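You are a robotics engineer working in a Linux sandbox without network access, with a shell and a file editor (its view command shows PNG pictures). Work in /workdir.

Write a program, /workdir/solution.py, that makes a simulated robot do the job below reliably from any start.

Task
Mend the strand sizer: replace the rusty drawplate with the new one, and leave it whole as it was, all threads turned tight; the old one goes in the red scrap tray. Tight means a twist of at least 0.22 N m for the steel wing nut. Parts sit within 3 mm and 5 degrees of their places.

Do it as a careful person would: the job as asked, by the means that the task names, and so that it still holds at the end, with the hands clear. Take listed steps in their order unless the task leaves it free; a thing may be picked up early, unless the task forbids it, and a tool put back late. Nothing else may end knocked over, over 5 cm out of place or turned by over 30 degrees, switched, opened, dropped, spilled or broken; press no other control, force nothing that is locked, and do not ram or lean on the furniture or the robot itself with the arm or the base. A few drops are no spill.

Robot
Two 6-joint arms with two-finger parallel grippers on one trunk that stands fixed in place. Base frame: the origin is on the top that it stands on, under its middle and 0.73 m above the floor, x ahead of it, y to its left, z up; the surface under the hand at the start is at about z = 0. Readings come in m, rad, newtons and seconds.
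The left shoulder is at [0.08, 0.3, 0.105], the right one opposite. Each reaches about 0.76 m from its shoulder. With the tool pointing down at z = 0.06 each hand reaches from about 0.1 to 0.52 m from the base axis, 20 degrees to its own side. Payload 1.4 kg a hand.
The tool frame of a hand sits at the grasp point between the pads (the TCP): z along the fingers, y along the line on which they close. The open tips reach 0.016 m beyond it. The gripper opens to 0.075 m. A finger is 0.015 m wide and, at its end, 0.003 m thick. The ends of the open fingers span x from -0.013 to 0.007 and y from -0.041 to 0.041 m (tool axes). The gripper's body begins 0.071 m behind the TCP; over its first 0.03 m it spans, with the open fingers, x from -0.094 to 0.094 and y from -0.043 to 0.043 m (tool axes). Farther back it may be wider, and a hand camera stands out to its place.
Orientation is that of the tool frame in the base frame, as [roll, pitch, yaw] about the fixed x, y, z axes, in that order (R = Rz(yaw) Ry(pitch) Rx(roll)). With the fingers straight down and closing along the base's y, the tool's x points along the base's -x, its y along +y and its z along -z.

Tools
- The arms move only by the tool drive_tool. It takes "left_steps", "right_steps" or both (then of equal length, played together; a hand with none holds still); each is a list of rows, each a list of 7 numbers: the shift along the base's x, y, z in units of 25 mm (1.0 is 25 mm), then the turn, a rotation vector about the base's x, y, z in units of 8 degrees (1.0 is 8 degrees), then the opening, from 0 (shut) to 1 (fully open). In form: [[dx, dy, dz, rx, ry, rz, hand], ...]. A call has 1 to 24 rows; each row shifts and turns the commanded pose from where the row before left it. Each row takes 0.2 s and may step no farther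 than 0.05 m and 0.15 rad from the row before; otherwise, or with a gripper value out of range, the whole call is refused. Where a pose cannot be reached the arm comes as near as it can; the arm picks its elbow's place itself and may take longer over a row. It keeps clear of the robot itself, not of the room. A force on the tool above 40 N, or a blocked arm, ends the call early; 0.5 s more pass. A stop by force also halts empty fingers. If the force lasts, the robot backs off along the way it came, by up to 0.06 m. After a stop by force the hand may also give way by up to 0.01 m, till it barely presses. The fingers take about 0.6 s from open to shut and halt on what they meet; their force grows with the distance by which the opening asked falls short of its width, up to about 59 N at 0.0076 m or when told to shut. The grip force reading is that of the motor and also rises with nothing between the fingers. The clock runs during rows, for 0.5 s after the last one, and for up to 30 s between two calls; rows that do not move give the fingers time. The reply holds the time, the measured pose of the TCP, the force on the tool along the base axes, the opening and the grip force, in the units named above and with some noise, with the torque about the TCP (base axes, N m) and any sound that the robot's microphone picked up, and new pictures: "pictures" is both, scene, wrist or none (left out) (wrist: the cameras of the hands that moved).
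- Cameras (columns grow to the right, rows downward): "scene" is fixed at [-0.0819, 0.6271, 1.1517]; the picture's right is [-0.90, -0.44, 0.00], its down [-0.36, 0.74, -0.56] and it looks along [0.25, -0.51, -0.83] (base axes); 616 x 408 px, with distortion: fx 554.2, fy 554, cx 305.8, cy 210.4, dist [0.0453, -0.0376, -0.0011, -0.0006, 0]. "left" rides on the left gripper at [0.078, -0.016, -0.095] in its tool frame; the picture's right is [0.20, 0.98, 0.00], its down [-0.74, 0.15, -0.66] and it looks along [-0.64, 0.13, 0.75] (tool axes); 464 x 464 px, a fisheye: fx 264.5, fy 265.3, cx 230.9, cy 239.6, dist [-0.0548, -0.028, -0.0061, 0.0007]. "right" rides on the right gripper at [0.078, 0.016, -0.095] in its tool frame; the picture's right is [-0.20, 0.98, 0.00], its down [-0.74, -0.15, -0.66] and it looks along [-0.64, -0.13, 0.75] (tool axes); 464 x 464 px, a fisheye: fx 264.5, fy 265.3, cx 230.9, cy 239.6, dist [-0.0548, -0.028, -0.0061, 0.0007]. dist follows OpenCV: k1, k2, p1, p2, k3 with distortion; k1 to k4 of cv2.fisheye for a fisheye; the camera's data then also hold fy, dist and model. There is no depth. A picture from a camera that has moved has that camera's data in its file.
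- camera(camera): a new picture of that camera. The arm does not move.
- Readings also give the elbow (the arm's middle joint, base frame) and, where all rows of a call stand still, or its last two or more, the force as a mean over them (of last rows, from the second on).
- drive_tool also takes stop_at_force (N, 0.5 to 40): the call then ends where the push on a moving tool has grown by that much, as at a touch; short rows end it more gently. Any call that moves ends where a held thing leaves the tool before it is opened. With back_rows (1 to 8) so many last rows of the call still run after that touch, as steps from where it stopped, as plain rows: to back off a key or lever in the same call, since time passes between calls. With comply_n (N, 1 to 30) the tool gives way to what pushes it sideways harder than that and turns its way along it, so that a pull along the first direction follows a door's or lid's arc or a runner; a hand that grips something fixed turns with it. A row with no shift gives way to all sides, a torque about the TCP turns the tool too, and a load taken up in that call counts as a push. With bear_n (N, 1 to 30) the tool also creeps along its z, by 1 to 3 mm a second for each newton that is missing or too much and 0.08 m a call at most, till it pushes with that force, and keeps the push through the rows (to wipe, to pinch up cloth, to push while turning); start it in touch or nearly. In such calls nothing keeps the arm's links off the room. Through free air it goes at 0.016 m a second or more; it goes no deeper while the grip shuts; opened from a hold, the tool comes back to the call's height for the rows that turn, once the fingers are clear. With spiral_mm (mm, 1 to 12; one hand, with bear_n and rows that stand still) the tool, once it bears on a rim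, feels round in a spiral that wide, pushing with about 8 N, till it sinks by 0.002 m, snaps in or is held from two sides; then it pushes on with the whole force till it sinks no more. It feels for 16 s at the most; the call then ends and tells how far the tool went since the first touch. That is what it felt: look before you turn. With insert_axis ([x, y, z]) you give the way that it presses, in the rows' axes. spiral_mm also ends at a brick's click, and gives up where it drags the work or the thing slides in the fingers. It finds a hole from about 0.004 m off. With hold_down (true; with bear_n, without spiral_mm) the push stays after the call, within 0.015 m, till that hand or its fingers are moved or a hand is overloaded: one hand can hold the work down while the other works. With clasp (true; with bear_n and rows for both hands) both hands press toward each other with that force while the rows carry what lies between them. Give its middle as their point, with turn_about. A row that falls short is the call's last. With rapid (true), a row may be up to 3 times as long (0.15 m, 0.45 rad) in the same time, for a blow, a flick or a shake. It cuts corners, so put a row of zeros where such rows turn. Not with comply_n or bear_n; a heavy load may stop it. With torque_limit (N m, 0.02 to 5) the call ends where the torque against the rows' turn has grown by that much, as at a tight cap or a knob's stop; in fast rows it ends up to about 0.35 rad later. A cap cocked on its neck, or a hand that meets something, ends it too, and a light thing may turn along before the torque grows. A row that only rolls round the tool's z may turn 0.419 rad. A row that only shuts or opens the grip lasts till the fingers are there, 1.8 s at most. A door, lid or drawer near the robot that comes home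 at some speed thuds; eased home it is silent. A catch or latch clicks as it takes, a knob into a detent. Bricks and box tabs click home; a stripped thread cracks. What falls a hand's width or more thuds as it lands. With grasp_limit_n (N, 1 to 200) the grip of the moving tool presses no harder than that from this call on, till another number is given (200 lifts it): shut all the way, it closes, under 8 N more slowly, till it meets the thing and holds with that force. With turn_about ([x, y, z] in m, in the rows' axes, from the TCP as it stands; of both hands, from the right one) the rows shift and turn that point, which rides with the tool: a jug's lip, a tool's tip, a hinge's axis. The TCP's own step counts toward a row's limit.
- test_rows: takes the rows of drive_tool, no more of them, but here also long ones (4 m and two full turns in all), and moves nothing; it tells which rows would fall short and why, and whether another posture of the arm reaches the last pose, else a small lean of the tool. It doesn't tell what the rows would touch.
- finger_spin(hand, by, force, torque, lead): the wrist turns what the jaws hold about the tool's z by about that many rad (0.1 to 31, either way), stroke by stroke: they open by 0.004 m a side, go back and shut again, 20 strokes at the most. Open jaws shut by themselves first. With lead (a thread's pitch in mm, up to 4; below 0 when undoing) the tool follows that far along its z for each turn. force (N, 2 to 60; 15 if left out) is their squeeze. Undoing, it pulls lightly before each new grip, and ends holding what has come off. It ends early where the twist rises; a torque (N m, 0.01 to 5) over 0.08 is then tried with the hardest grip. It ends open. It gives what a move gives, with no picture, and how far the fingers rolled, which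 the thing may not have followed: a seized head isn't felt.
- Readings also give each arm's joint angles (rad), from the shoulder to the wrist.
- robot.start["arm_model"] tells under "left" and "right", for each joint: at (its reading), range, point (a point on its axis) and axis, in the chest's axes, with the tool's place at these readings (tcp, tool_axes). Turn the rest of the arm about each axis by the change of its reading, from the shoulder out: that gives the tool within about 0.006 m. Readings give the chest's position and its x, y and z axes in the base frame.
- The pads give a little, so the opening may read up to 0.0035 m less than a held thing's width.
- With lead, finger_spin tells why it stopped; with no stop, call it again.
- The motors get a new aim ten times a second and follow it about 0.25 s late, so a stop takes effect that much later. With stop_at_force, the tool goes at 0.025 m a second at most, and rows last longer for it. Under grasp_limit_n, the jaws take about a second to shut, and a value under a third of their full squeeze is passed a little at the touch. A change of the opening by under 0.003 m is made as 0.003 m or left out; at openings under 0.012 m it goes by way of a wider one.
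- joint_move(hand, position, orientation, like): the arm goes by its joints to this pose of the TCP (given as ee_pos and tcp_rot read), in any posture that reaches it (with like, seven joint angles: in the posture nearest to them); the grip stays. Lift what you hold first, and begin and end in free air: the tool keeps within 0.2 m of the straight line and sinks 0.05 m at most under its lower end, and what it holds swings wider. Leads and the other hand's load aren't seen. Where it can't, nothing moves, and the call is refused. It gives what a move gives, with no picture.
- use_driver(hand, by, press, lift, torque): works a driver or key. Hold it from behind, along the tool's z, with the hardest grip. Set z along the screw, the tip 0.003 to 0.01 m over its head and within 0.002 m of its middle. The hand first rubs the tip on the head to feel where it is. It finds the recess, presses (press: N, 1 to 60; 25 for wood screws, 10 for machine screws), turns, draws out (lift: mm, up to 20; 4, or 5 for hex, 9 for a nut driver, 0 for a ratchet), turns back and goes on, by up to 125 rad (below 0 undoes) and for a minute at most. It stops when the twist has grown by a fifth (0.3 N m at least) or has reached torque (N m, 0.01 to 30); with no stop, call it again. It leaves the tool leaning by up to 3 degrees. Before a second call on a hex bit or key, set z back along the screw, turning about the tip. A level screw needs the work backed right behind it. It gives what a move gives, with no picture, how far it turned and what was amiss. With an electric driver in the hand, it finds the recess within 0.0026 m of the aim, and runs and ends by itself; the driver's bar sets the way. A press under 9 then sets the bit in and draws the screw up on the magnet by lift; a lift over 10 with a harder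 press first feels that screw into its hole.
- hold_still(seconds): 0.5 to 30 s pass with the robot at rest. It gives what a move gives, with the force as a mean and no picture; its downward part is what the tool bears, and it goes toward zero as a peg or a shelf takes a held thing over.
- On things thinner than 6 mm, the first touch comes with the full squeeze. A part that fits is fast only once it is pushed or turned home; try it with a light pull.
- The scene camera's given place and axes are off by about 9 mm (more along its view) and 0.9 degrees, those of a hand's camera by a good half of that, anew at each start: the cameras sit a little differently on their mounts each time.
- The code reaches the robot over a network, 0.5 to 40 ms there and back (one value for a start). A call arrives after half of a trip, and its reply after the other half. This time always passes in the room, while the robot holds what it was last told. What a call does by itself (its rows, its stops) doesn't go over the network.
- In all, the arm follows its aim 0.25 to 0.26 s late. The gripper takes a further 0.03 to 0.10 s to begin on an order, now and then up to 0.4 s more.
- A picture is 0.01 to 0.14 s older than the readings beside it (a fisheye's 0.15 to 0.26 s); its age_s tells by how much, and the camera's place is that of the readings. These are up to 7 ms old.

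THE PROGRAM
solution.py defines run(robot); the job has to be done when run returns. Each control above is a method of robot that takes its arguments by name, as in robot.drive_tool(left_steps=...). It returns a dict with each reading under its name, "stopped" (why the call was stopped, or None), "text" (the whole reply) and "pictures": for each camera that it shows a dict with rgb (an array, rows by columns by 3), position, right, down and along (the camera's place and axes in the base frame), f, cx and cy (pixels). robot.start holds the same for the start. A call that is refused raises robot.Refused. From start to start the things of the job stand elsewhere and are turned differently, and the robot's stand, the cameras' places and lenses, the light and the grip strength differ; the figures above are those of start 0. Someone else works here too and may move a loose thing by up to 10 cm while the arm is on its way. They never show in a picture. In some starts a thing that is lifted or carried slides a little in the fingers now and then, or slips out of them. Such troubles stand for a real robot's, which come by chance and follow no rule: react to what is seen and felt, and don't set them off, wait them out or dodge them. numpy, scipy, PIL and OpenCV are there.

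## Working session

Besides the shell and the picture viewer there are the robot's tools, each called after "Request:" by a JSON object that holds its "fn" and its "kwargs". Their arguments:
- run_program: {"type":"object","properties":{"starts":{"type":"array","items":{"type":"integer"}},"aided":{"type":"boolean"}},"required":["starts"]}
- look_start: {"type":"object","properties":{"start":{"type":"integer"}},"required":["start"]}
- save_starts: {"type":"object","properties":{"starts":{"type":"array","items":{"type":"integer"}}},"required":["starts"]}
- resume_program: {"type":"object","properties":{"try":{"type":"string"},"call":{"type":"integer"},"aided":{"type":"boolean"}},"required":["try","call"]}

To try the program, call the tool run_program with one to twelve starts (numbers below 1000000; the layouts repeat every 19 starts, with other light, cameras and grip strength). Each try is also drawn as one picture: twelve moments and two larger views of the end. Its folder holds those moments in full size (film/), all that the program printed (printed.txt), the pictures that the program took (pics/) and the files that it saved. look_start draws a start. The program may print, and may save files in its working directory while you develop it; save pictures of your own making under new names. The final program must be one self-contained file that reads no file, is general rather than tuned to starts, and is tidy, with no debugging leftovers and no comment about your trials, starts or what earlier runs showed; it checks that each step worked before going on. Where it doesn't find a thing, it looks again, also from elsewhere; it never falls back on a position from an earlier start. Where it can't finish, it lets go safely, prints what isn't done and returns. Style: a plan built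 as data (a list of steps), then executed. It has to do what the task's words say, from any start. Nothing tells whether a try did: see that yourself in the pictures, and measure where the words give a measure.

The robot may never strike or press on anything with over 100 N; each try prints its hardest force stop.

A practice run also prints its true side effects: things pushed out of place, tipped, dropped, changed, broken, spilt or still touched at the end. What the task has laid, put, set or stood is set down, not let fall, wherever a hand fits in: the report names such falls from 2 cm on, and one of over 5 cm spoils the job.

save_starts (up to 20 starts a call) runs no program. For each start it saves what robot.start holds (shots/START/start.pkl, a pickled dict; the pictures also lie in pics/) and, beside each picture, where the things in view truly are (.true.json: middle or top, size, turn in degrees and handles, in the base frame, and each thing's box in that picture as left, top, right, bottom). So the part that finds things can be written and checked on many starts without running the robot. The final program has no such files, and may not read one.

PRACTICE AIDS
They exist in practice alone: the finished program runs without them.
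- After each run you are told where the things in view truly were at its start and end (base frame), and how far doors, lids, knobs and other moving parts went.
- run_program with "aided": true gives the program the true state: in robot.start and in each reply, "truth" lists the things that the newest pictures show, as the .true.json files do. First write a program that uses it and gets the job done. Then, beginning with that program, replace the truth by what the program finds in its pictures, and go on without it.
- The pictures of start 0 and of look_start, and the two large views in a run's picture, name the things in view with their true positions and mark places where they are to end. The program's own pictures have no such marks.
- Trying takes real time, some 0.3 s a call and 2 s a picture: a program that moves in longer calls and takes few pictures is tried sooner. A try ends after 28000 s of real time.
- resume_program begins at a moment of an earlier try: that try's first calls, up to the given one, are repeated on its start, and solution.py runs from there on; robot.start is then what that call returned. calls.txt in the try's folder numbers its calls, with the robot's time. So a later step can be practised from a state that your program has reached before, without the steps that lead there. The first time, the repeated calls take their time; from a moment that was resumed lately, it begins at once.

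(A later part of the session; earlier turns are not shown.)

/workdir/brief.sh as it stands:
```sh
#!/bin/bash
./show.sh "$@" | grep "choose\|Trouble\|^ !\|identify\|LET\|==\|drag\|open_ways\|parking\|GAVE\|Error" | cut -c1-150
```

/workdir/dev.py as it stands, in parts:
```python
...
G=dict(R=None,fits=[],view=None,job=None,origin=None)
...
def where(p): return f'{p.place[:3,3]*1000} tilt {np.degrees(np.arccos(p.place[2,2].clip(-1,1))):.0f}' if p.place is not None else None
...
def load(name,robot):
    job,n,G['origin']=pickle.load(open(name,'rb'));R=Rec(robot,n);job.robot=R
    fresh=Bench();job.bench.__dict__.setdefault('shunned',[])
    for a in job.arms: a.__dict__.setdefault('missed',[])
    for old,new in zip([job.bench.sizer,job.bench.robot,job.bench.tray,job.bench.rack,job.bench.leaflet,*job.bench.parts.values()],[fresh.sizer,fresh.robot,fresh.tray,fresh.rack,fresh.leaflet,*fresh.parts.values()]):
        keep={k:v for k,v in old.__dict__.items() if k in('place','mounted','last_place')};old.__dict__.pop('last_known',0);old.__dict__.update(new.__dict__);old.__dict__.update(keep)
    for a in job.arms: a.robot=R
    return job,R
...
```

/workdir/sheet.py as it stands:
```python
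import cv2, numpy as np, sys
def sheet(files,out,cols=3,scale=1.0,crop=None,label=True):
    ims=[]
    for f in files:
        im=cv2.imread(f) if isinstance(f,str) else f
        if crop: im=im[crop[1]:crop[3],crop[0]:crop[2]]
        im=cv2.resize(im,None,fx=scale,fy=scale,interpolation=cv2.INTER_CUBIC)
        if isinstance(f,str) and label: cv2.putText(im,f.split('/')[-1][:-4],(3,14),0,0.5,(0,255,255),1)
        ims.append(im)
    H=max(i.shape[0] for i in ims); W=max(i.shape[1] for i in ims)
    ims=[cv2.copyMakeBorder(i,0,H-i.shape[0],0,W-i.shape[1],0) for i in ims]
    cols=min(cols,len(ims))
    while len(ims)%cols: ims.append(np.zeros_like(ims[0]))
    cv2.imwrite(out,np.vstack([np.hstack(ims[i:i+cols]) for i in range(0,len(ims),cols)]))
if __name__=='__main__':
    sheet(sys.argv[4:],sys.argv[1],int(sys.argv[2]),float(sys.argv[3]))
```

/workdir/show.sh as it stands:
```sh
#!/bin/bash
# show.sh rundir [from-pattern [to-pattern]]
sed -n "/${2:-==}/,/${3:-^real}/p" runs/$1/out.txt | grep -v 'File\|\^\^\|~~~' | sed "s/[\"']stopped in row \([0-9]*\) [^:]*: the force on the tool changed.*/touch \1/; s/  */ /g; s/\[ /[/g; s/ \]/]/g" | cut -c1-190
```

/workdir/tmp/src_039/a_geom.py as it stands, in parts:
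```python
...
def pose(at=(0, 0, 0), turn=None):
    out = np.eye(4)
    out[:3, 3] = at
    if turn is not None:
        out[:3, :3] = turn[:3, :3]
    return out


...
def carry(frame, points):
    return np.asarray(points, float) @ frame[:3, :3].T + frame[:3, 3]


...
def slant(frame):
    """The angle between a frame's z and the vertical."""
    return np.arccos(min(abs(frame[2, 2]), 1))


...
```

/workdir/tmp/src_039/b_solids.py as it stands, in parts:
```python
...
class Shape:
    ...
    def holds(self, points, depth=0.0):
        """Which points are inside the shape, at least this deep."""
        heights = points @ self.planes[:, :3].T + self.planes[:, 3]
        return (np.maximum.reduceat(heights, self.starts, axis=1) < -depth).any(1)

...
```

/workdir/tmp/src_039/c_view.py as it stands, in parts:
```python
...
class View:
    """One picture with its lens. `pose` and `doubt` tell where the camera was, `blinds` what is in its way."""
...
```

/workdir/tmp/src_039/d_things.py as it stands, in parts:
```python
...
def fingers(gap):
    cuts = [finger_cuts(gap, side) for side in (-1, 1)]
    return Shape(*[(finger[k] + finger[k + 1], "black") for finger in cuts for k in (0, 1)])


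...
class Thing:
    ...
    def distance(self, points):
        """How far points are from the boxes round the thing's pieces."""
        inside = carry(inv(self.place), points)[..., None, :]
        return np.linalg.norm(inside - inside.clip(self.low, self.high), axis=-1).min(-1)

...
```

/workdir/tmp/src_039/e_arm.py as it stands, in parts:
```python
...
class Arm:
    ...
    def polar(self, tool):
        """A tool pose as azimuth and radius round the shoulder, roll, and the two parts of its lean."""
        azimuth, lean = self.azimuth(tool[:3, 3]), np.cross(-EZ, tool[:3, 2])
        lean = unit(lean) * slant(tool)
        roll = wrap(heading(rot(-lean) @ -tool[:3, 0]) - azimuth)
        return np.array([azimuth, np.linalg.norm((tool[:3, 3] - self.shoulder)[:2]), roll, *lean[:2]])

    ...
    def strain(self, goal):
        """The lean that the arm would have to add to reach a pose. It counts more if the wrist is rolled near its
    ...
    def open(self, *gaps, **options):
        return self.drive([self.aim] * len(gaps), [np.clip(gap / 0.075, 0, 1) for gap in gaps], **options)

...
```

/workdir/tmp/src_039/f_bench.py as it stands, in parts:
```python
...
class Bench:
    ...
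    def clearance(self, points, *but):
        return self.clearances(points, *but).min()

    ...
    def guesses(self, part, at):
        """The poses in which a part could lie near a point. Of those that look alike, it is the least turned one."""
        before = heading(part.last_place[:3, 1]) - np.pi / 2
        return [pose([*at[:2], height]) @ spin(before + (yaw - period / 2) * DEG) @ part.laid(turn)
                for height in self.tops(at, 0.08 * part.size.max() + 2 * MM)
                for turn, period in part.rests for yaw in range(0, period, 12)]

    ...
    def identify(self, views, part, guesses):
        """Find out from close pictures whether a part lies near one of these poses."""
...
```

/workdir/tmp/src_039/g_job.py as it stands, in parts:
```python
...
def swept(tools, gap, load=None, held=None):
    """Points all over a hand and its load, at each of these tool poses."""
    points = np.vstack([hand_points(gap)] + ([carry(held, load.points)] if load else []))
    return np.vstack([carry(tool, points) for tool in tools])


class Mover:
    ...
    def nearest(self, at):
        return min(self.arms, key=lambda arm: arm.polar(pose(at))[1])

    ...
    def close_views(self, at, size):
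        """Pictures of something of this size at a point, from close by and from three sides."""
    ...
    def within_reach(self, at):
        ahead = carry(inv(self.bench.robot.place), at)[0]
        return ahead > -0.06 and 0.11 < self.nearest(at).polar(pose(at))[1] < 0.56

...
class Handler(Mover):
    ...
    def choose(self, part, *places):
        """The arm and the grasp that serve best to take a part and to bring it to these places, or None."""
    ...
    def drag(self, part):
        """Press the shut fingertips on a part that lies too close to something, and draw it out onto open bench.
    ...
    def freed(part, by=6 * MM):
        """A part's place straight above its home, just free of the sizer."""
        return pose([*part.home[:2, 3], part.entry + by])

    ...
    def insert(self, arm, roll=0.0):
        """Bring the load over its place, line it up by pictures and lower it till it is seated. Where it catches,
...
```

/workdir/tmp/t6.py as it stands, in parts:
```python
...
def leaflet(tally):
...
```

View /workdir/runs/039_start207/film.png

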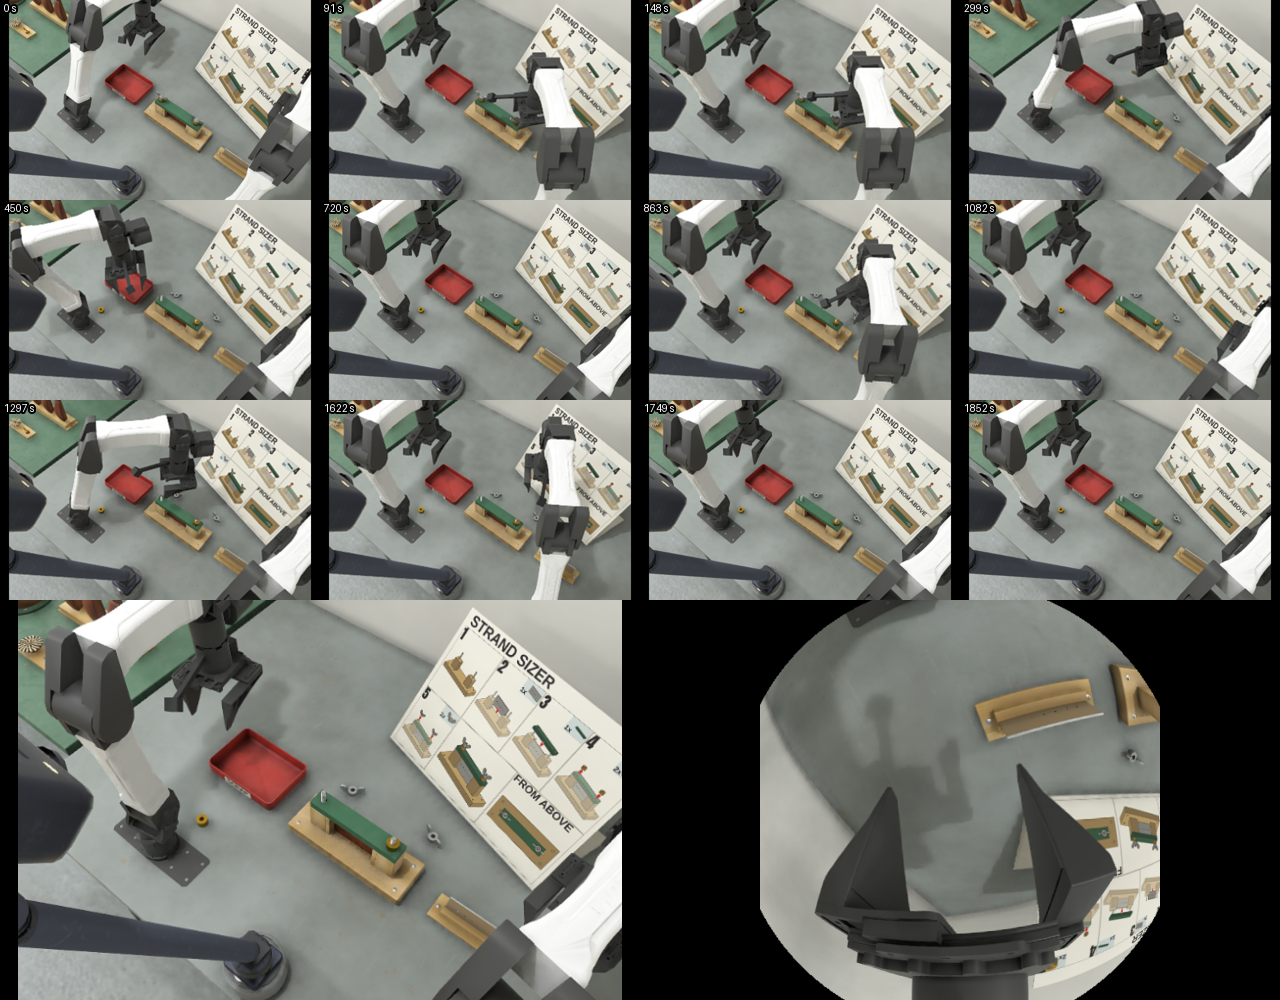

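```bash
cd /workdir && export OMP_NUM_THREADS=1 OPENBLAS_NUM_THREADS=1 && cat > tmp/qfar.py <<'E'
import sys; sys.path.insert(0,'/workdir')
import dev
from dev import *
class Dummy: start={};Refused=KeyError
class Stop(Exception): pass
d,name=sys.argv[1:3];at=np.array(eval(sys.argv[3]))*MM;ns=eval(sys.argv[4])
job,R=dev.load(f'runs/{d}/end.pkl',Dummy());b=job.bench;p=b.parts[name];G['R']=None
def view(n):
    p=pickle.load(open(f'runs/{d}/views/{n:04d}.pkl','rb'))
    v=View(p['shot']);v.pose,v.doubt,v.blinds=p['pose'],p['doubt'],[(fingers(p['gap']),p['hand']),(PALM,p['hand'])];return v
def travel(arm,t):
    print('  travel',arm.side,'base',carry(inv(b.robot.place),t[:3,3])*1000,'roll',np.degrees(arm.polar(t)[2]).round(),'lean',np.degrees(slant(t)).round(),'clear',(b.clearance(swept([t],.075))*1000).round(1))
    raise OutOfReach
job.travel=travel
print('reach',job.within_reach(at),job.nearest(at).polar(pose(at))[1],'leaflet frame',carry(inv(b.leaflet.place),at)*1000)
job.close_views(at,p.size.max())
for n in ns:
    p.place=None
    vs=[view(k) for k in n]
    print(n,b.identify(vs,p,b.guesses(p,at)),b.last[0],where(p))
if p.place is not None:
    place=p.place;t0=time.time()
    for k in range(3):
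        c=job.choose(p,job.freed(p),p.home)
        if not c: print('no choice');break
        t=p.place@c[1].tool;p.tried.append(t);c[0].missed.append(t)
        pts=swept([t],c[1].opening)
        print(c[0].side,'base',carry(inv(b.robot.place),t[:3,3])*1000,c[1].width,c[1].makeshift,'roll',np.degrees(c[0].polar(t)[2]).round(),'lean',np.degrees(slant(t)).round(),'strain',c[0].strain(t),'robot',b.robot.distance(pts).min(),'leaflet',b.leaflet.distance(pts).min(),(b.leaflet.distance(pts)==0).mean(),'true leaflet',b.leaflet.shape.holds(carry(inv(b.leaflet.place),pts)).mean(),time.time()-t0)
    for a in job.arms: a.open=lambda *a,**k:None;a.missed=[]
    p.tried=[]
    try: job.drag(p);print('no drag')
    except OutOfReach: pass
E
timeout 300 python3 tmp/qfar.py 039_start201 "left collar" "(232,119,0)" "[(449,452,455),(467,469,471),(458,460,462)]"; timeout 300 python3 tmp/qfar.py 039_start207 "left collar" "(-137,267,0)" "[(174,177,180),(183,185,187)]"
```

```text
reach True 0.438933274023733 leaflet frame [ 21.63 253.64   0.  ]
(449, 452, 455) True 1.027987832286085 [228.62 113.11  11.01] tilt 90
(467, 469, 471) True 1.1648779740696755 [226.58 117.23  10.8 ] tilt 90
(458, 460, 462) True 1.269330041620122 [228.48 111.43  10.77] tilt 90
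right base [400.8  -14.55  18.3 ] 0.0214 3.0 roll 80.0 lean 40.0 strain 1.0000000000000002 robot 0.18262953632364332 leaflet 0.0 0.02553191489361702 true leaflet 0.0 3.465919256210327
right base [402.62 -17.71  20.2 ] 0.0214 2.75 roll 81.0 lean 15.0 strain 1.4150556995848391 robot 0.2478426875472015 leaflet 0.0 0.06808510638297872 true leaflet 0.02127659574468085 6.912256717681885
left base [412.75 -14.72  23.29] 0.014199999999999999 2.88 roll 72.0 lean 40.0 strain 1.3141592653589798 robot 0.3426373520941252 leaflet 0.0 0.059574468085106386 true leaflet 0.0 10.309698104858398
no drag
reach False 0.08271908950563858 leaflet frame [-527.27  243.29    0.  ]
  travel left base [202.66 240.35  56.26] roll -53.0 lean 0.0 clear 15.7
  travel left base [202.66 240.35  66.26] roll -53.0 lean 0.0 clear 25.7
  travel left base [202.67 240.35  76.26] roll -53.0 lean 0.0 clear 35.7
  travel left base [202.68 240.35  86.26] roll -53.0 lean 0.0 clear 42.7
  travel left base [202.69 240.34  96.26] roll -53.0 lean 0.0 clear 42.7
  travel left base [202.7  240.34 106.26] roll -53.0 lean 0.0 clear 42.7
  travel left base [202.71 240.34 116.26] roll -53.0 lean 0.0 clear 42.7
  travel left base [202.72 240.34 126.26] roll -53.0 lean 0.0 clear 42.7
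  travel left base [202.73 240.33 136.26] roll -53.0 lean 0.0 clear 42.7
  travel left base [202.74 240.33 146.26] roll -53.0 lean 0.0 clear 42.7
  travel left base [202.75 240.33 156.26] roll -53.0 lean 0.0 clear 42.7
  travel left base [202.76 240.33 166.26] roll -53.0 lean 0.0 clear 42.7
  travel left base [202.77 240.32 176.26] roll -53.0 lean 0.0 clear 42.8
  travel left base [202.78 240.32 186.26] roll -53.0 lean 0.0 clear 44.5
  travel left base [202.79 240.32 196.26] roll -53.0 lean 0.0 clear 46.3
  travel left base [202.66 240.35  56.26] roll -53.0 lean 0.0 clear 15.7
  travel left base [202.66 240.35  66.26] roll -53.0 lean 0.0 clear 25.7
  travel left base [202.67 240.35  76.26] roll -53.0 lean 0.0 clear 35.7
  travel left base [202.68 240.35  86.26] roll -53.0 lean 0.0 clear 42.7
  travel left base [202.69 240.34  96.26] roll -53.0 lean 0.0 clear 42.7
  travel left base [202.7  240.34 106.26] roll -53.0 lean 0.0 clear 42.7
  travel left base [202.71 240.34 116.26] roll -53.0 lean 0.0 clear 42.7
  travel left base [202.72 240.34 126.26] roll -53.0 lean 0.0 clear 42.7
  travel left base [202.73 240.33 136.26] roll -53.0 lean 0.0 clear 42.7
  travel left base [202.74 240.33 146.26] roll -53.0 lean 0.0 clear 42.7
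  travel left base [202.75 240.33 156.26] roll -53.0 lean 0.0 clear 42.7
  travel left base [202.76 240.33 166.26] roll -53.0 lean 0.0 clear 42.7
  travel left base [202.77 240.32 176.26] roll -53.0 lean 0.0 clear 42.8
  travel left base [202.78 240.32 186.26] roll -53.0 lean 0.0 clear 44.5
  travel left base [202.79 240.32 196.26] roll -53.0 lean 0.0 clear 46.3
  travel left base [202.66 240.35  56.26] roll -53.0 lean 0.0 clear 15.7
  travel left base [202.66 240.35  66.26] roll -53.0 lean 0.0 clear 25.7
  travel left base [202.67 240.35  76.26] roll -53.0 lean 0.0 clear 35.7
  travel left base [202.68 240.35  86.26] roll -53.0 lean 0.0 clear 42.7
  travel left base [202.69 240.34  96.26] roll -53.0 lean 0.0 clear 42.7
  travel left base [202.7  240.34 106.26] roll -53.0 lean 0.0 clear 42.7
  travel left base [202.71 240.34 116.26] roll -53.0 lean 0.0 clear 42.7
  travel left base [202.72 240.34 126.26] roll -53.0 lean 0.0 clear 42.7
  travel left base [202.73 240.33 136.26] roll -53.0 lean 0.0 clear 42.7
  travel left base [202.74 240.33 146.26] roll -53.0 lean 0.0 clear 42.7
  travel left base [202.75 240.33 156.26] roll -53.0 lean 0.0 clear 42.7
  travel left base [202.76 240.33 166.26] roll -53.0 lean 0.0 clear 42.7
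  travel left base [202.77 240.32 176.26] roll -53.0 lean 0.0 clear 42.8
  travel left base [202.78 240.32 186.26] roll -53.0 lean 0.0 clear 44.5
  travel left base [202.79 240.32 196.26] roll -53.0 lean 0.0 clear 46.3
  travel left base [216.92 254.38  56.25] roll 0.0 lean 0.0 clear 16.1
  travel left base [216.93 254.37  66.25] roll 0.0 lean 0.0 clear 16.1
  travel left base [216.94 254.37  76.25] roll 0.0 lean 0.0 clear 16.1
  travel left base [216.95 254.37  86.25] roll 0.0 lean 0.0 clear 16.1
  travel left base [216.95 254.37  96.25] roll 0.0 lean 0.0 clear 16.2
  travel left base [216.96 254.36 106.25] roll 0.0 lean 0.0 clear 16.2
  travel left base [216.97 254.36 116.25] roll 0.0 lean 0.0 clear 16.2
  travel left base [216.98 254.36 126.25] roll 0.0 lean 0.0 clear 16.2
  travel left base [216.99 254.35 136.25] roll 0.0 lean 0.0 clear 16.2
  travel left base [217.   254.35 146.25] roll 0.0 lean 0.0 clear 16.2
  travel left base [217.01 254.35 156.25] roll 0.0 lean 0.0 clear 16.2
  travel left base [217.02 254.35 166.25] roll 0.0 lean 0.0 clear 18.2
  travel left base [217.03 254.34 176.25] roll 0.0 lean 0.0 clear 24.5
  travel left base [217.04 254.34 186.25] roll 0.0 lean 0.0 clear 32.7
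  travel left base [217.05 254.34 196.25] roll 0.0 lean 0.0 clear 41.6
  travel left base [216.92 254.38  56.25] roll 0.0 lean 0.0 clear 16.1
  travel left base [216.93 254.37  66.25] roll 0.0 lean 0.0 clear 16.1
  travel left base [216.94 254.37  76.25] roll 0.0 lean 0.0 clear 16.1
  travel left base [216.95 254.37  86.25] roll 0.0 lean 0.0 clear 16.1
  travel left base [216.95 254.37  96.25] roll 0.0 lean 0.0 clear 16.2
  travel left base [216.96 254.36 106.25] roll 0.0 lean 0.0 clear 16.2
  travel left base [216.97 254.36 116.25] roll 0.0 lean 0.0 clear 16.2
  travel left base [216.98 254.36 126.25] roll 0.0 lean 0.0 clear 16.2
  travel left base [216.99 254.35 136.25] roll 0.0 lean 0.0 clear 16.2
  travel left base [217.   254.35 146.25] roll 0.0 lean 0.0 clear 16.2
  travel left base [217.01 254.35 156.25] roll 0.0 lean 0.0 clear 16.2
  travel left base [217.02 254.35 166.25] roll 0.0 lean 0.0 clear 18.2
  travel left base [217.03 254.34 176.25] roll 0.0 lean 0.0 clear 24.5
  travel left base [217.04 254.34 186.25] roll 0.0 lean 0.0 clear 32.7
  travel left base [217.05 254.34 196.25] roll 0.0 lean 0.0 clear 41.6
  travel left base [216.92 254.38  56.25] roll 0.0 lean 0.0 clear 16.1
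  travel left base [216.93 254.37  66.25] roll 0.0 lean 0.0 clear 16.1
  travel left base [216.94 254.37  76.25] roll 0.0 lean 0.0 clear 16.1
  travel left base [216.95 254.37  86.25] roll 0.0 lean 0.0 clear 16.1
  travel left base [216.95 254.37  96.25] roll 0.0 lean 0.0 clear 16.2
  travel left base [216.96 254.36 106.25] roll 0.0 lean 0.0 clear 16.2
  travel left base [216.97 254.36 116.25] roll 0.0 lean 0.0 clear 16.2
  travel left base [216.98 254.36 126.25] roll 0.0 lean 0.0 clear 16.2
  travel left base [216.99 254.35 136.25] roll 0.0 lean 0.0 clear 16.2
  travel left base [217.   254.35 146.25] roll 0.0 lean 0.0 clear 16.2
  travel left base [217.01 254.35 156.25] roll 0.0 lean 0.0 clear 16.2
  travel left base [217.02 254.35 166.25] roll 0.0 lean 0.0 clear 18.2
  travel left base [217.03 254.34 176.25] roll 0.0 lean 0.0 clear 24.5
  travel left base [217.04 254.34 186.25] roll 0.0 lean 0.0 clear 32.7
  travel left base [217.05 254.34 196.25] roll 0.0 lean 0.0 clear 41.6
  travel left base [211.9  273.74  56.26] roll 53.0 lean 0.0 clear 15.7
  travel left base [211.91 273.74  66.26] roll 53.0 lean 0.0 clear 25.7
  travel left base [211.92 273.73  76.26] roll 53.0 lean 0.0 clear 31.8
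  travel left base [211.93 273.73  86.26] roll 53.0 lean 0.0 clear 31.8
  travel left base [211.94 273.73  96.26] roll 53.0 lean 0.0 clear 31.8
  travel left base [211.95 273.72 106.26] roll 53.0 lean 0.0 clear 31.8
  travel left base [211.96 273.72 116.26] roll 53.0 lean 0.0 clear 31.8
  travel left base [211.97 273.72 126.26] roll 53.0 lean 0.0 clear 31.8
  travel left base [211.98 273.72 136.26] roll 53.0 lean 0.0 clear 31.8
  travel left base [211.99 273.71 146.26] roll 53.0 lean 0.0 clear 31.8
  travel left base [212.   273.71 156.26] roll 53.0 lean 0.0 clear 31.8
  travel left base [212.01 273.71 166.26] roll 53.0 lean 0.0 clear 32.9
  travel left base [212.02 273.71 176.26] roll 53.0 lean 0.0 clear 36.8
  travel left base [212.03 273.7  186.26] roll 53.0 lean 0.0 clear 42.6
  travel left base [212.04 273.7  196.26] roll 53.0 lean 0.0 clear 49.9
  travel left base [211.9  273.74  56.26] roll 53.0 lean 0.0 clear 15.7
  travel left base [211.91 273.74  66.26] roll 53.0 lean 0.0 clear 25.7
  travel left base [211.92 273.73  76.26] roll 53.0 lean 0.0 clear 31.8
  travel left base [211.93 273.73  86.26] roll 53.0 lean 0.0 clear 31.8
  travel left base [211.94 273.73  96.26] roll 53.0 lean 0.0 clear 31.8
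  travel left base [211.95 273.72 106.26] roll 53.0 lean 0.0 clear 31.8
  travel left base [211.96 273.72 116.26] roll 53.0 lean 0.0 clear 31.8
  travel left base [211.97 273.72 126.26] roll 53.0 lean 0.0 clear 31.8
  travel left base [211.98 273.72 136.26] roll 53.0 lean 0.0 clear 31.8
  travel left base [211.99 273.71 146.26] roll 53.0 lean 0.0 clear 31.8
  travel left base [212.   273.71 156.26] roll 53.0 lean 0.0 clear 31.8
  travel left base [212.01 273.71 166.26] roll 53.0 lean 0.0 clear 32.9
  travel left base [212.02 273.71 176.26] roll 53.0 lean 0.0 clear 36.8
  travel left base [212.03 273.7  186.26] roll 53.0 lean 0.0 clear 42.6
  travel left base [212.04 273.7  196.26] roll 53.0 lean 0.0 clear 49.9
  travel left base [211.9  273.74  56.26] roll 53.0 lean 0.0 clear 15.7
  travel left base [211.91 273.74  66.26] roll 53.0 lean 0.0 clear 25.7
  travel left base [211.92 273.73  76.26] roll 53.0 lean 0.0 clear 31.8
  travel left base [211.93 273.73  86.26] roll 53.0 lean 0.0 clear 31.8
  travel left base [211.94 273.73  96.26] roll 53.0 lean 0.0 clear 31.8
  travel left base [211.95 273.72 106.26] roll 53.0 lean 0.0 clear 31.8
  travel left base [211.96 273.72 116.26] roll 53.0 lean 0.0 clear 31.8
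  travel left base [211.97 273.72 126.26] roll 53.0 lean 0.0 clear 31.8
  travel left base [211.98 273.72 136.26] roll 53.0 lean 0.0 clear 31.8
  travel left base [211.99 273.71 146.26] roll 53.0 lean 0.0 clear 31.8
  travel left base [212.   273.71 156.26] roll 53.0 lean 0.0 clear 31.8
  travel left base [212.01 273.71 166.26] roll 53.0 lean 0.0 clear 32.9
  travel left base [212.02 273.71 176.26] roll 53.0 lean 0.0 clear 36.8
  travel left base [212.03 273.7  186.26] roll 53.0 lean 0.0 clear 42.6
  travel left base [212.04 273.7  196.26] roll 53.0 lean 0.0 clear 49.9
(174, 177, 180) True 1.2733791926649392 [-136.82  262.93   -0.06] tilt 0
(183, 185, 187) True 1.4649903275067553 [-136.78  262.67   -0.13] tilt 0
left base [142.65 270.69  18.7 ] 0.0214 0.0 roll 38.0 lean 0.0 strain 1.0 robot 0.0 leaflet 0.3295273023678917 0.0 true leaflet 0.0 1.4749255180358887
left base [142.65 270.69  18.7 ] 0.0214 0.0 roll -22.0 lean 0.0 strain 1.0 robot 0.0 leaflet 0.3281424816546554 0.0 true leaflet 0.0 2.858539581298828
left base [142.65 270.69  18.7 ] 0.0214 0.0 roll -82.0 lean 0.0 strain 1.0 robot 0.0 leaflet 0.37110661024223635 0.0 true leaflet 0.0 4.463859796524048
  travel left base [145.37 266.1   68.86] roll 52.0 lean 20.0 clear 12.5
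```

```bash
cd /workdir && export OMP_NUM_THREADS=1 OPENBLAS_NUM_THREADS=1 && cat > tmp/qodd.py <<'E'
import sys; sys.path.insert(0,'/workdir')
import dev,glob,re
from dev import *
class Dummy: start={};Refused=KeyError
tot=0
for d in sorted(glob.glob('runs/03[089]_start*')):
    try: job,R=dev.load(f'{d}/end.pkl',Dummy())
    except Exception as e: print(d,e);continue
    G['R']=None;near=[]
    for l in open(d+'/out.txt'):
        if l.startswith('Trouble: the') : last=l.strip()[13:30]
        if l.startswith('  oddities'):
            for a,p in re.findall(r'(\d+)@\[([^\]]*)\]',l):
                at=np.array(p.split(),float)*MM;r=job.nearest(at).polar(pose(at))[1];tot+=1
                if .05<r<.11: near.append((last,int(a),(carry(inv(job.bench.robot.place),at)*1000).round().astype(int).tolist()))
    if near: print(d,len(near),near[:6])
print(tot)
E
timeout 500 python3 tmp/qodd.py; ./brief.sh 039_start200 "== 7" "== 8"; ./brief.sh 039_start196 "== 8" "== 9";  ./brief.sh 039_start194 "== 9" "== 10"; ./brief.sh 039_start208 "== 8" "== 11";  ./brief.sh 039_start204 "== 1 " "== 9"
```

```text
runs/030_start137 2 [('right wing nut ha', 94, [126, -325, 0]), ('right wing nut ha', 110, [129, -329, 0])]
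runs/030_start140 1 [('new plate has sli', 149, [128, -316, 1])]
runs/030_start144 5 [('right wing nut ha', 159, [6, -374, 0]), ('right wing nut ha', 122, [149, -266, 0]), ('right wing nut ha', 159, [151, -336, 6]), ('right wing nut ha', 202, [153, -264, 0]), ('right wing nut ha', 142, [148, -261, 0])]
runs/030_start146 [Errno 2] No such file or directory: 'runs/030_start146/end.pkl'
runs/030_start163 50 [('new plate has sli', 91, [129, -292, 0]), ('new plate has sli', 189, [137, -278, 0]), ('new plate has sli', 312, [1, -225, 0]), ('new plate has sli', 74, [134, -287, 0]), ('new plate has sli', 106, [42, -195, 0]), ('new plate has sli', 93, [38, -198, 0])]
runs/038_start191 7 [('new plate has sli', 150, [127, -327, 0]), ('new plate has sli', 79, [131, -336, 0]), ('new plate has sli', 83, [127, -324, 0]), ('new plate has sli', 151, [123, -311, 0]), ('new plate has sli', 105, [127, -327, 0]), ('fingers did not c', 138, [131, -338, 0])]
runs/039_start201 3 [('new plate has sli', 270, [168, -267, 0]), ('new plate has sli', 241, [167, -269, 0]), ('new plate has sli', 231, [166, -270, 0])]
runs/039_start205 30 [('new plate has sli', 106, [130, -310, 0]), ('new plate has sli', 169, [109, 240, 1]), ('new plate has sli', 108, [121, -320, 0]), ('new plate is not ', 174, [110, 241, 1]), ('new plate is not ', 283, [123, 324, 1]), ('new plate is not ', 95, [122, -312, 0])]
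runs/039_start207 60 [('left collar has s', 294, [140, 278, 0]), ('left collar has s', 316, [143, 274, 0]), ('left collar has s', 334, [143, 275, 0]), ('left collar has s', 231, [140, 276, 0]), ('left collar is no', 303, [141, 278, 0]), ('left collar is no', 321, [143, 274, 0])]
runs/039_start209 2 [('new plate has sli', 68, [117, -341, 0]), ('new plate has sli', 85, [116, -335, 0])]
2414
== 7 put_on new plate call 252 t=460.2 real 1315
 choose #252 t=460.2 new plate right [0. 0. 50.] w 3/24 makeshift 0.00 lean 0 roll 87
LET GO new plate row 1
 ! 267 ['heard: thud']
Trouble: the new plate has slipped out of the fingers
 identify #291 t=527.6 new plate near [-23.97 -223.14 0.] True merit 1.39 [-60.67 -223.01 2.35] tilt 68
 choose #291 t=527.6 None
 open_ways #291 t=527.6 [[-35.0, 20.0], [-40.0, 0.0], [-40.0, 69.0], [-60.0, 104.0]]
 ! 298 [touch 4
 drag #300 t=562.2 tool [-69.28 -201.45 43.47] roll -111 lag [0.7 -2. -14.8] F [-0.41 0.9 -1.8] Tz 0.01 gap 0.0
Trouble: no hand gets at the new plate
 identify #318 t=588.5 new plate near [-37.82 -216.59 0.] True merit 1.46 [-70.55 -217.03 2.] tilt 82
 choose #318 t=588.5 new plate right [-15.5 37.75 27.5] w 55/75 makeshift 3.95 lean 8 roll 64
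Trouble: the fingers did not close on the new plate
 ! 328 ['stopped in row 1 (right hand): the force on the tool passed its limit at 46 N (the readings are']
 identify #344 t=637.9 new plate near [-39.14 -205.56 0.] True merit 1.59 [-72.03 -208.86 2.35] tilt 83
 open_ways #344 t=637.9 [[-35.0, 20.0], [-20.0, 35.0], [-40.0, 0.0], [0.0, 40.0]]
 ! 351 [touch 3
 drag #353 t=666.9 tool [-52.6 -168.75 43.95] roll -55 lag [9.9 -3.9 -15.] F [1. -0.59 -1.4] Tz 0.00 gap 0.0
Trouble: no hand gets at the new plate
 identify #372 t=693.3 new plate near [-57.12 -202.49 0.] True merit 1.57 [-79.58 -204.14 0.09] tilt 81
 choose #372 t=693.3 new plate right [-15.5 -37.81 27.5] w 55/75 makeshift 3.35 lean 9 roll -102
Trouble: the fingers did not close on the new plate
 identify #399 t=748.3 new plate near [-55.77 -200.76 0.] True merit 1.54 [-78.48 -205.11 1.33] tilt 83
 choose #399 t=748.3 new plate right [-15.5 -37.76 27.5] w 55/64 makeshift 3.83 lean 7 roll -100
 ! 438 [touch 3
 ! 456 [touch 4
 ! 465 [touch 3
 ! 473 [touch 3
 ! 484 [touch 5
Trouble: the new plate does not go in
 ! 492 [touch 6
 ! 515 [touch 4
 ! 526 [touch 4
 ! 533 [touch 4
 ! 546 [touch 6
== 8 put_on clamp bar call 550 t=982.2 real 2929
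== 8 put_on clamp bar call 296 t=576.5 real 1635
 choose #296 t=576.5 clamp bar right [0. 0. 19.5] w 34/55 makeshift 0.00 lean 0 roll 23
 ! 320 [touch 6
== 9 put_on right collar call 324 t=607.1 real 1718
== 9 put_on right collar call 391 t=657.1 real 1872
 choose #391 t=657.1 right collar right [0. 0. 18.5] w 21/42 makeshift 0.00 lean 0 roll 41
LET GO right collar row 7
 ! 407 ['heard: thud']
Trouble: the right collar has slipped out of the fingers
 identify #416 t=695.6 right collar near [0. -74. 96.] False merit 0.00 None
 identify #434 t=721.4 right collar near [-37.76 -14.1 22.] True merit 1.56 [-40.58 -16.46 22.16] tilt 0
 choose #434 t=721.4 right collar right [0. 0. 18.5] w 21/42 makeshift 0.00 lean 0 roll 116
 ! 454 [touch 5
== 10 put_on left collar call 458 t=752.1 real 2113
== 8 put_on clamp bar call 284 t=483.2 real 1414
 choose #284 t=483.2 clamp bar right [0. 0. 19.5] w 34/55 makeshift 0.00 lean 0 roll 25
LET GO clamp bar row 3
Trouble: the clamp bar has slipped out of the fingers
 identify #308 t=514.9 clamp bar near [0. 0. 80.] True merit 1.18 [-40.75 3.31 24.15] tilt 0
 choose #308 t=514.9 clamp bar right [0. -30. 18.5] w 34/43 makeshift 3.68 lean 0 roll 37
 ! 310 ['stopped in row 3 (right hand): the force on the tool passed its limit at 50 N (the readings are']
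Trouble: the right arm was stopped: stopped in row 3 (right hand): the force on the tool passed its limit at 50 N (the readings are from after the sto
 choose #312 t=523.5 clamp bar right [0. -3.58 21.36] w 34/43 makeshift 3.63 lean 15 roll 34
 parking #323 t=534.9 clamp bar [-100. -0. 0. 0. 0. 0.]
 ! 330 [touch 4
 choose #334 t=549.3 clamp bar right [0. 0. 19.5] w 34/55 makeshift 0.00 lean 0 roll 26
 ! 356 [touch 5
== 9 put_on right collar call 360 t=577.5 real 1675
 choose #360 t=577.5 right collar right [0. 0. 18.5] w 21/42 makeshift 0.00 lean 0 roll 14
 ! 386 [touch 6
== 10 put_on left collar call 390 t=609.5 real 1759
 choose #390 t=609.5 left collar left [0. 0. 18.5] w 21/42 makeshift 0.00 lean 0 roll -5
LET GO left collar row 5
Trouble: the left collar has slipped out of the fingers
 identify #413 t=640.9 left collar near [0. 74. 96.] False merit 0.00 None
 identify #431 t=668.0 left collar near [-24.79 95.97 22.] True merit 1.65 [-27.59 98.09 21.83] tilt 0
 choose #431 t=668.0 left collar right [0. 0. 18.5] w 21/42 makeshift 0.00 lean 0 roll 95
 choose #444 t=690.3 clamp bar right [0. 0. 19.5] w 34/55 makeshift 0.00 lean 0 roll 40
 parking #444 t=690.3 clamp bar [-110. -0. 0. 0. 0. 0.]
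 parking #444 t=690.3 left collar [-190. 140. 0. 0. 0. -60.]
 ! 452 [touch 6
 choose #456 t=708.6 left collar left [0. 0. 18.5] w 21/42 makeshift 0.00 lean 0 roll 23
 ! 479 [touch 6
== 11 screw_on left wing nut call 483 t=744.0 real 2098
== 1 unscrew right wing nut call 21 t=40.8 real 177
 choose #76 t=195.0 clamp bar right [0. 0. 19.5] w 34/55 makeshift 0.00 lean 0 roll 30
 parking #76 t=195.0 clamp bar [-100. -0. 0. 0. 0. 0.]
 parking #76 t=195.0 right wing nut [100. -30. 0. 0. 0. 60.]
LET GO right wing nut row 6
 ! 77 ['heard: thud']
Trouble: the right wing nut has slipped out of the fingers
 identify #98 t=232.6 right wing nut near [62.71 -40.57 0.] True merit 1.17 [58.53 -42.81 0.] tilt 0
== 2 unscrew left wing nut call 98 t=232.6 real 682
 choose #158 t=354.4 clamp bar right [0. 0. 19.5] w 34/55 makeshift 0.00 lean 0 roll 30
 parking #158 t=354.4 clamp bar [-100. -0. 0. 0. 0. 0.]
 parking #158 t=354.4 left wing nut [110. 70. 0. 0. 0. 60.]
 ! 164 [touch 6
== 3 take_off left collar call 168 t=372.3 real 1035
 choose #168 t=372.3 left collar left [0. 0. 18.5] w 21/42 makeshift 0.00 lean 0 roll -32
 choose #180 t=385.4 clamp bar right [0. 0. 19.5] w 34/55 makeshift 0.00 lean 0 roll 30
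 parking #180 t=385.4 clamp bar [-100. -0. 0. 0. 0. 0.]
 parking #180 t=385.4 left collar [-100. 170. 0. 0. 0. 0.]
 ! 186 [touch 5
== 4 take_off right collar call 190 t=398.9 real 1106
 choose #190 t=398.9 right collar right [0. 0. 18.5] w 21/42 makeshift 0.00 lean 0 roll 39
 choose #203 t=418.6 clamp bar right [0. 0. 19.5] w 34/55 makeshift 0.00 lean 0 roll 30
 parking #203 t=418.6 clamp bar [-100. -0. 0. 0. 0. 0.]
 parking #203 t=418.6 right collar [70. -210. 0. 0. 0. 0.]
 ! 209 [touch 5
== 5 take_off clamp bar call 213 t=432.1 real 1190
 choose #213 t=432.1 clamp bar right [0. 0. 19.5] w 34/55 makeshift 0.00 lean 0 roll 30
 parking #224 t=445.1 clamp bar [-100. -0. 0. 0. 0. 0.]
 ! 230 [touch 4
== 6 scrap rusty plate call 234 t=456.1 real 1256
 choose #234 t=456.1 rusty plate left [0. 15. 50.] w 3/24 makeshift 0.00 lean 0 roll -27
 ! 258 [touch 5
== 7 put_on new plate call 263 t=499.6 real 1380
 choose #263 t=499.6 new plate right [0. 0. 50.] w 3/24 makeshift 0.00 lean 0 roll 86
 ! 291 [touch 5
== 8 put_on clamp bar call 295 t=544.5 real 1533
 choose #295 t=544.5 clamp bar right [0. 0. 19.5] w 34/55 makeshift 0.00 lean 0 roll 11
Trouble: the clamp bar is not where it was
 identify #315 t=578.3 clamp bar near [-143.92 65.97 0.] True merit 1.13 [-157.95 62.25 21.03] tilt 117
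 choose #315 t=578.3 clamp bar right [-15.49 0.6 8.] w 16/37 makeshift 2.60 lean 27 roll 3
Trouble: the clamp bar is not where it was
 identify #330 t=615.6 clamp bar near [-143.84 63.83 0.] True merit 1.10 [-157.33 61.14 20.56] tilt 118
 open_ways #330 t=615.6 [[35.0, -20.0], [20.0, -35.0], [40.0, 0.0], [20.0, 35.0]]
 drag #338 t=631.8 tool [-145.85 59.37 79.56] roll -1 lag [0.2 0.2 -0.3] F [0.01 0.9 -1.2] Tz 0.00 gap 0.0
Trouble: no hand gets at the clamp bar
 identify #347 t=641.4 clamp bar near [-144.1 64.45 0.] True merit 1.15 [-157.92 61.17 22.43] tilt 117
 choose #347 t=641.4 clamp bar left [-15.49 0.63 8.] w 16/37 makeshift 2.60 lean 27 roll -2
Trouble: the clamp bar is not where it was
 identify #360 t=665.7 clamp bar near [-144.04 64.78 0.] True merit 1.46 [-147.09 63.35 -2.99] tilt 0
 choose #360 t=665.7 clamp bar right [0. 30. 18.5] w 34/55 makeshift 4.40 lean 0 roll 1
 parking #373 t=695.8 clamp bar [160. -330. 0. -0. -0. -105.]
LET GO clamp bar row 14
 ! 376 ['stopped in row 7 (right hand): the held thing left the tool; the commanded pose is now the meas']
Trouble: the clamp bar has slipped out of the fingers
 identify #396 t=763.1 clamp bar near [94.41 -283.55 0.] True merit 1.48 [87. -276.94 5.26] tilt 0
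 choose #396 t=763.1 clamp bar right [0. -15. 19.5] w 34/55 makeshift 0.00 lean 10 roll 93
 ! 418 [touch 6
== 9 put_on right collar call 422 t=810.7 real 2225
```

```bash
cd /workdir && ./show.sh 039_start204 "== 8" "== 9" | sed -n 1,90p | grep -v "^ go"; ls runs/039_start204/v03[0-6]*; python3 sheet.py tmp/s204.jpg 3 0.7 $(ls runs/039_start204/v03[01]*.jpg | tail -5) runs/039_start204/v0360.jpg
```

```text
== 8 put_on clamp bar call 295 t=544.5 real 1533
 choose #295 t=544.5 clamp bar right [0. 0. 19.5] w 34/55 makeshift 0.00 lean 0 roll 11
 look 299 right tool [-100.91 -1.3 44.91] located True jump [-1.19 -0.35 -0.66 -0.12 0.12 0.17]
 truth [('clamp bar', -148, 64, 8, -89.0, 0)]
 follow #299 t=550.8 clamp bar False [-99.76 -0.44 2.4 -0. 0. -0.08]
Trouble: the clamp bar is not where it was
 look 304 right tool [-82.46 5.64 163.76] located True jump [-1.07 0.05 -0.93 -0.09 0.14 0.59]
 look 306 right tool [-95.02 18.03 165.94] located True jump [0.37 -0.61 -0.55 -0.15 -0.05 -0.69]
 look 310 right tool [-134.27 -87.48 164.23] located True jump [-1.21 -1.16 -0.75 -0.53 0.09 0.14]
 oddities #310 t=566.2 view 304 5608@[-147. 65. 0.]
 oddities #310 t=566.2 view 306 4700@[-150. 51. 0.]
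 oddities #310 t=566.2 view 310 2238@[-151. 12. 0.]
 look 315 left tool [-133.05 108.18 137.79] located True jump [0.11 0.79 -0.03 0.18 -0.02 0.06]
 oddities #315 t=578.3 view 315 6041@[-144. 66. 0.]
 identify #315 t=578.3 clamp bar near [-143.92 65.97 0.] True merit 1.13 [-157.95 62.25 21.03] tilt 117
 choose #315 t=578.3 clamp bar right [-15.49 0.6 8.] w 16/37 makeshift 2.60 lean 27 roll 3
 look 321 right tool [-127.78 62.97 59.58] located True jump [2.18 -0.41 -0.15 -0.09 -0.41 -0.1]
 follow #321 t=597.5 clamp bar False [-157.95 62.25 21.03 -0.17 117.27 2.86]
Trouble: the clamp bar is not where it was
 look 327 left tool [-134.81 104.15 165.19] located True jump [0.26 -0.12 -0.06 -0.04 -0.01 0.26]
 oddities #327 t=612.2 view 327 6064@[-145. 66. 0.]
 look 330 left tool [-130.58 107.53 136.76] located True jump [-0.3 0.15 -0.22 0.07 0.05 -0.09]
 oddities #330 t=615.6 view 330 6080@[-144. 64. 0.]
 identify #330 t=615.6 clamp bar near [-143.84 63.83 0.] True merit 1.10 [-157.33 61.14 20.56] tilt 118
 open_ways #330 t=615.6 [[35.0, -20.0], [20.0, -35.0], [40.0, 0.0], [20.0, 35.0]]
 look 334 left tool [-145.07 59.54 90.29] located True jump [0.64 0.2 -0.57 0.08 -0.07 0.24]
 settle #335 t=626.9 miss 1.0 tool [-145.76 59.31 87.56] roll -1 lag [-0.1 1. 1.6] F [-0.49 1.1 -0.2] Tz 0.03 gap 0.0
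 lower #337 t=630.7 above -8.6 tool [-146.05 59.16 39.78] roll -1 lag [0.2 0.9 0.3] F [0.89 -1.01 0.9] Tz -0.03 gap 0.0
 drag #338 t=631.8 tool [-145.85 59.37 79.56] roll -1 lag [0.2 0.2 -0.3] F [0.01 0.9 -1.2] Tz 0.00 gap 0.0
Trouble: no hand gets at the clamp bar
 look 344 left tool [-135.77 103.18 165.07] located True jump [-0.47 0.53 -0.18 0.14 0.14 -0.01]
 oddities #344 t=639.0 view 344 6140@[-145. 65. 0.]
 look 347 left tool [-130.12 106.68 137.88] located True jump [0.01 0.26 0.03 0.07 -0.01 -0.02]
 oddities #347 t=641.4 view 347 6090@[-144. 64. 0.]
 identify #347 t=641.4 clamp bar near [-144.1 64.45 0.] True merit 1.15 [-157.92 61.17 22.43] tilt 117
 choose #347 t=641.4 clamp bar left [-15.49 0.63 8.] w 16/37 makeshift 2.60 lean 27 roll -2
 look 351 left tool [-129.04 62.87 59.96] located True jump [-0.21 -0.2 -0.33 -0.07 0.05 -0.08]
 follow #351 t=653.2 clamp bar False [-157.92 61.17 22.43 -0.26 117.42 3.04]
Trouble: the clamp bar is not where it was
 look 357 left tool [-135.46 102.98 165.47] located True jump [-0.16 0.58 -0.16 0.16 0.05 0.05]
 oddities #357 t=662.8 view 357 6136@[-145. 65. 0.]
 look 360 left tool [-130.48 106.4 137.77] located True jump [-0.01 -0.02 0.05 -0. -0.01 -0.01]
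 oddities #360 t=665.7 view 360 6093@[-144. 65. 0.]
 identify #360 t=665.7 clamp bar near [-144.04 64.78 0.] True merit 1.46 [-147.09 63.35 -2.99] tilt 0
 choose #360 t=665.7 clamp bar right [0. 30. 18.5] w 34/55 makeshift 4.40 lean 0 roll 1
 look 366 right tool [-149.3 91.73 38.44] located True jump [-1.45 -0.86 -0.99 -0.24 0.3 0.14]
 follow #366 t=686.9 clamp bar True [-149.67 63.55 2.27 -0. 0. 0.83]
 settle #367 t=689.7 miss 1.6 tool [-149.63 93.43 42.29] roll 1 lag [0.1 -1. -0.8] F [0.6 0.3 -0.8] Tz -0.02 gap 54.0
 look 369 right tool [-150.11 92.75 24.86] located True jump [0.48 -1.02 0.06 -0.23 -0.05 -0.03]
 follow #369 t=691.6 clamp bar True [-150.55 62.72 2.48 0. 0. 1.09]
 settle #370 t=692.9 miss 0.8 tool [-150.52 93.29 20.91] roll 1 lag [0.2 -0.4 1.2] F [-0. -0.5 1.] Tz 0.02 gap 54.0
 grip #371 t=694.2 tool [-150.13 92.92 20.53] roll 1 lag [0.6 -0.8 0.8] F [0.01 1.1 2.4] Tz -0.01 gap 33.3
 look 373 right tool [-150.76 94.46 43.8] located True jump [-0.02 -0.27 -0.52 -0.09 0.05 -0.04]
 felt False held [30.19 1. 18.05] change [0. 0. 0. 0. 0. 0.] at [-151.15 64.28 25.7 0.09 0.05 1.16]
 truth [('clamp bar', -148, 65, 31, -89.0, 0)]
 lift #373 t=695.8 tool [-150.76 94.46 43.8] roll 1 lag [-0.1 0.7 -1.4] F [0.6 -0.1 -1.5] Tz 0.01 gap 33.3
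 parking #373 t=695.8 clamp bar [160. -330. 0. -0. -0. -105.]
LET GO clamp bar row 14
 ! 376 ['stopped in row 7 (right hand): the held thing left the tool; the commanded pose is now the meas']
Trouble: the clamp bar has slipped out of the fingers
 look 382 right tool [68.77 -256.96 164.59] located False jump [-0. 0. -0. -0. -0. -0.]
 truth [('clamp bar', 86, -277, 8, -94.0, 0), ('leaflet', 272, 12, 133, -95.0, 0), ('ss collar', 63, -208, 7, -119.0, 0)]
 look 386 right tool [29.24 -242.05 166.33] located True jump [1.7 1.02 0.77 0.35 -0.39 -0.22]
 look 389 right tool [64.97 -221.79 195.08] located True jump [-0.04 -0.49 -0.22 -0.11 0.03 -0.06]
 oddities #389 t=749.6 view 382 6231@[88. -285. 0.]
 oddities #389 t=749.6 view 386 6540@[92. -282. 0.]
 oddities #389 t=749.6 view 389 6239@[92. -276. 0.]
runs/039_start204/v0304.jpg
runs/039_start204/v0306.jpg
runs/039_start204/v0310.jpg
runs/039_start204/v0315.jpg
runs/039_start204/v0321.jpg
runs/039_start204/v0327.jpg
runs/039_start204/v0330.jpg
runs/039_start204/v0334.jpg
runs/039_start204/v0344.jpg
runs/039_start204/v0347.jpg
runs/039_start204/v0351.jpg
runs/039_start204/v0357.jpg
runs/039_start204/v0360.jpg
runs/039_start204/v0366.jpg
runs/039_start204/v0369.jpg
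```

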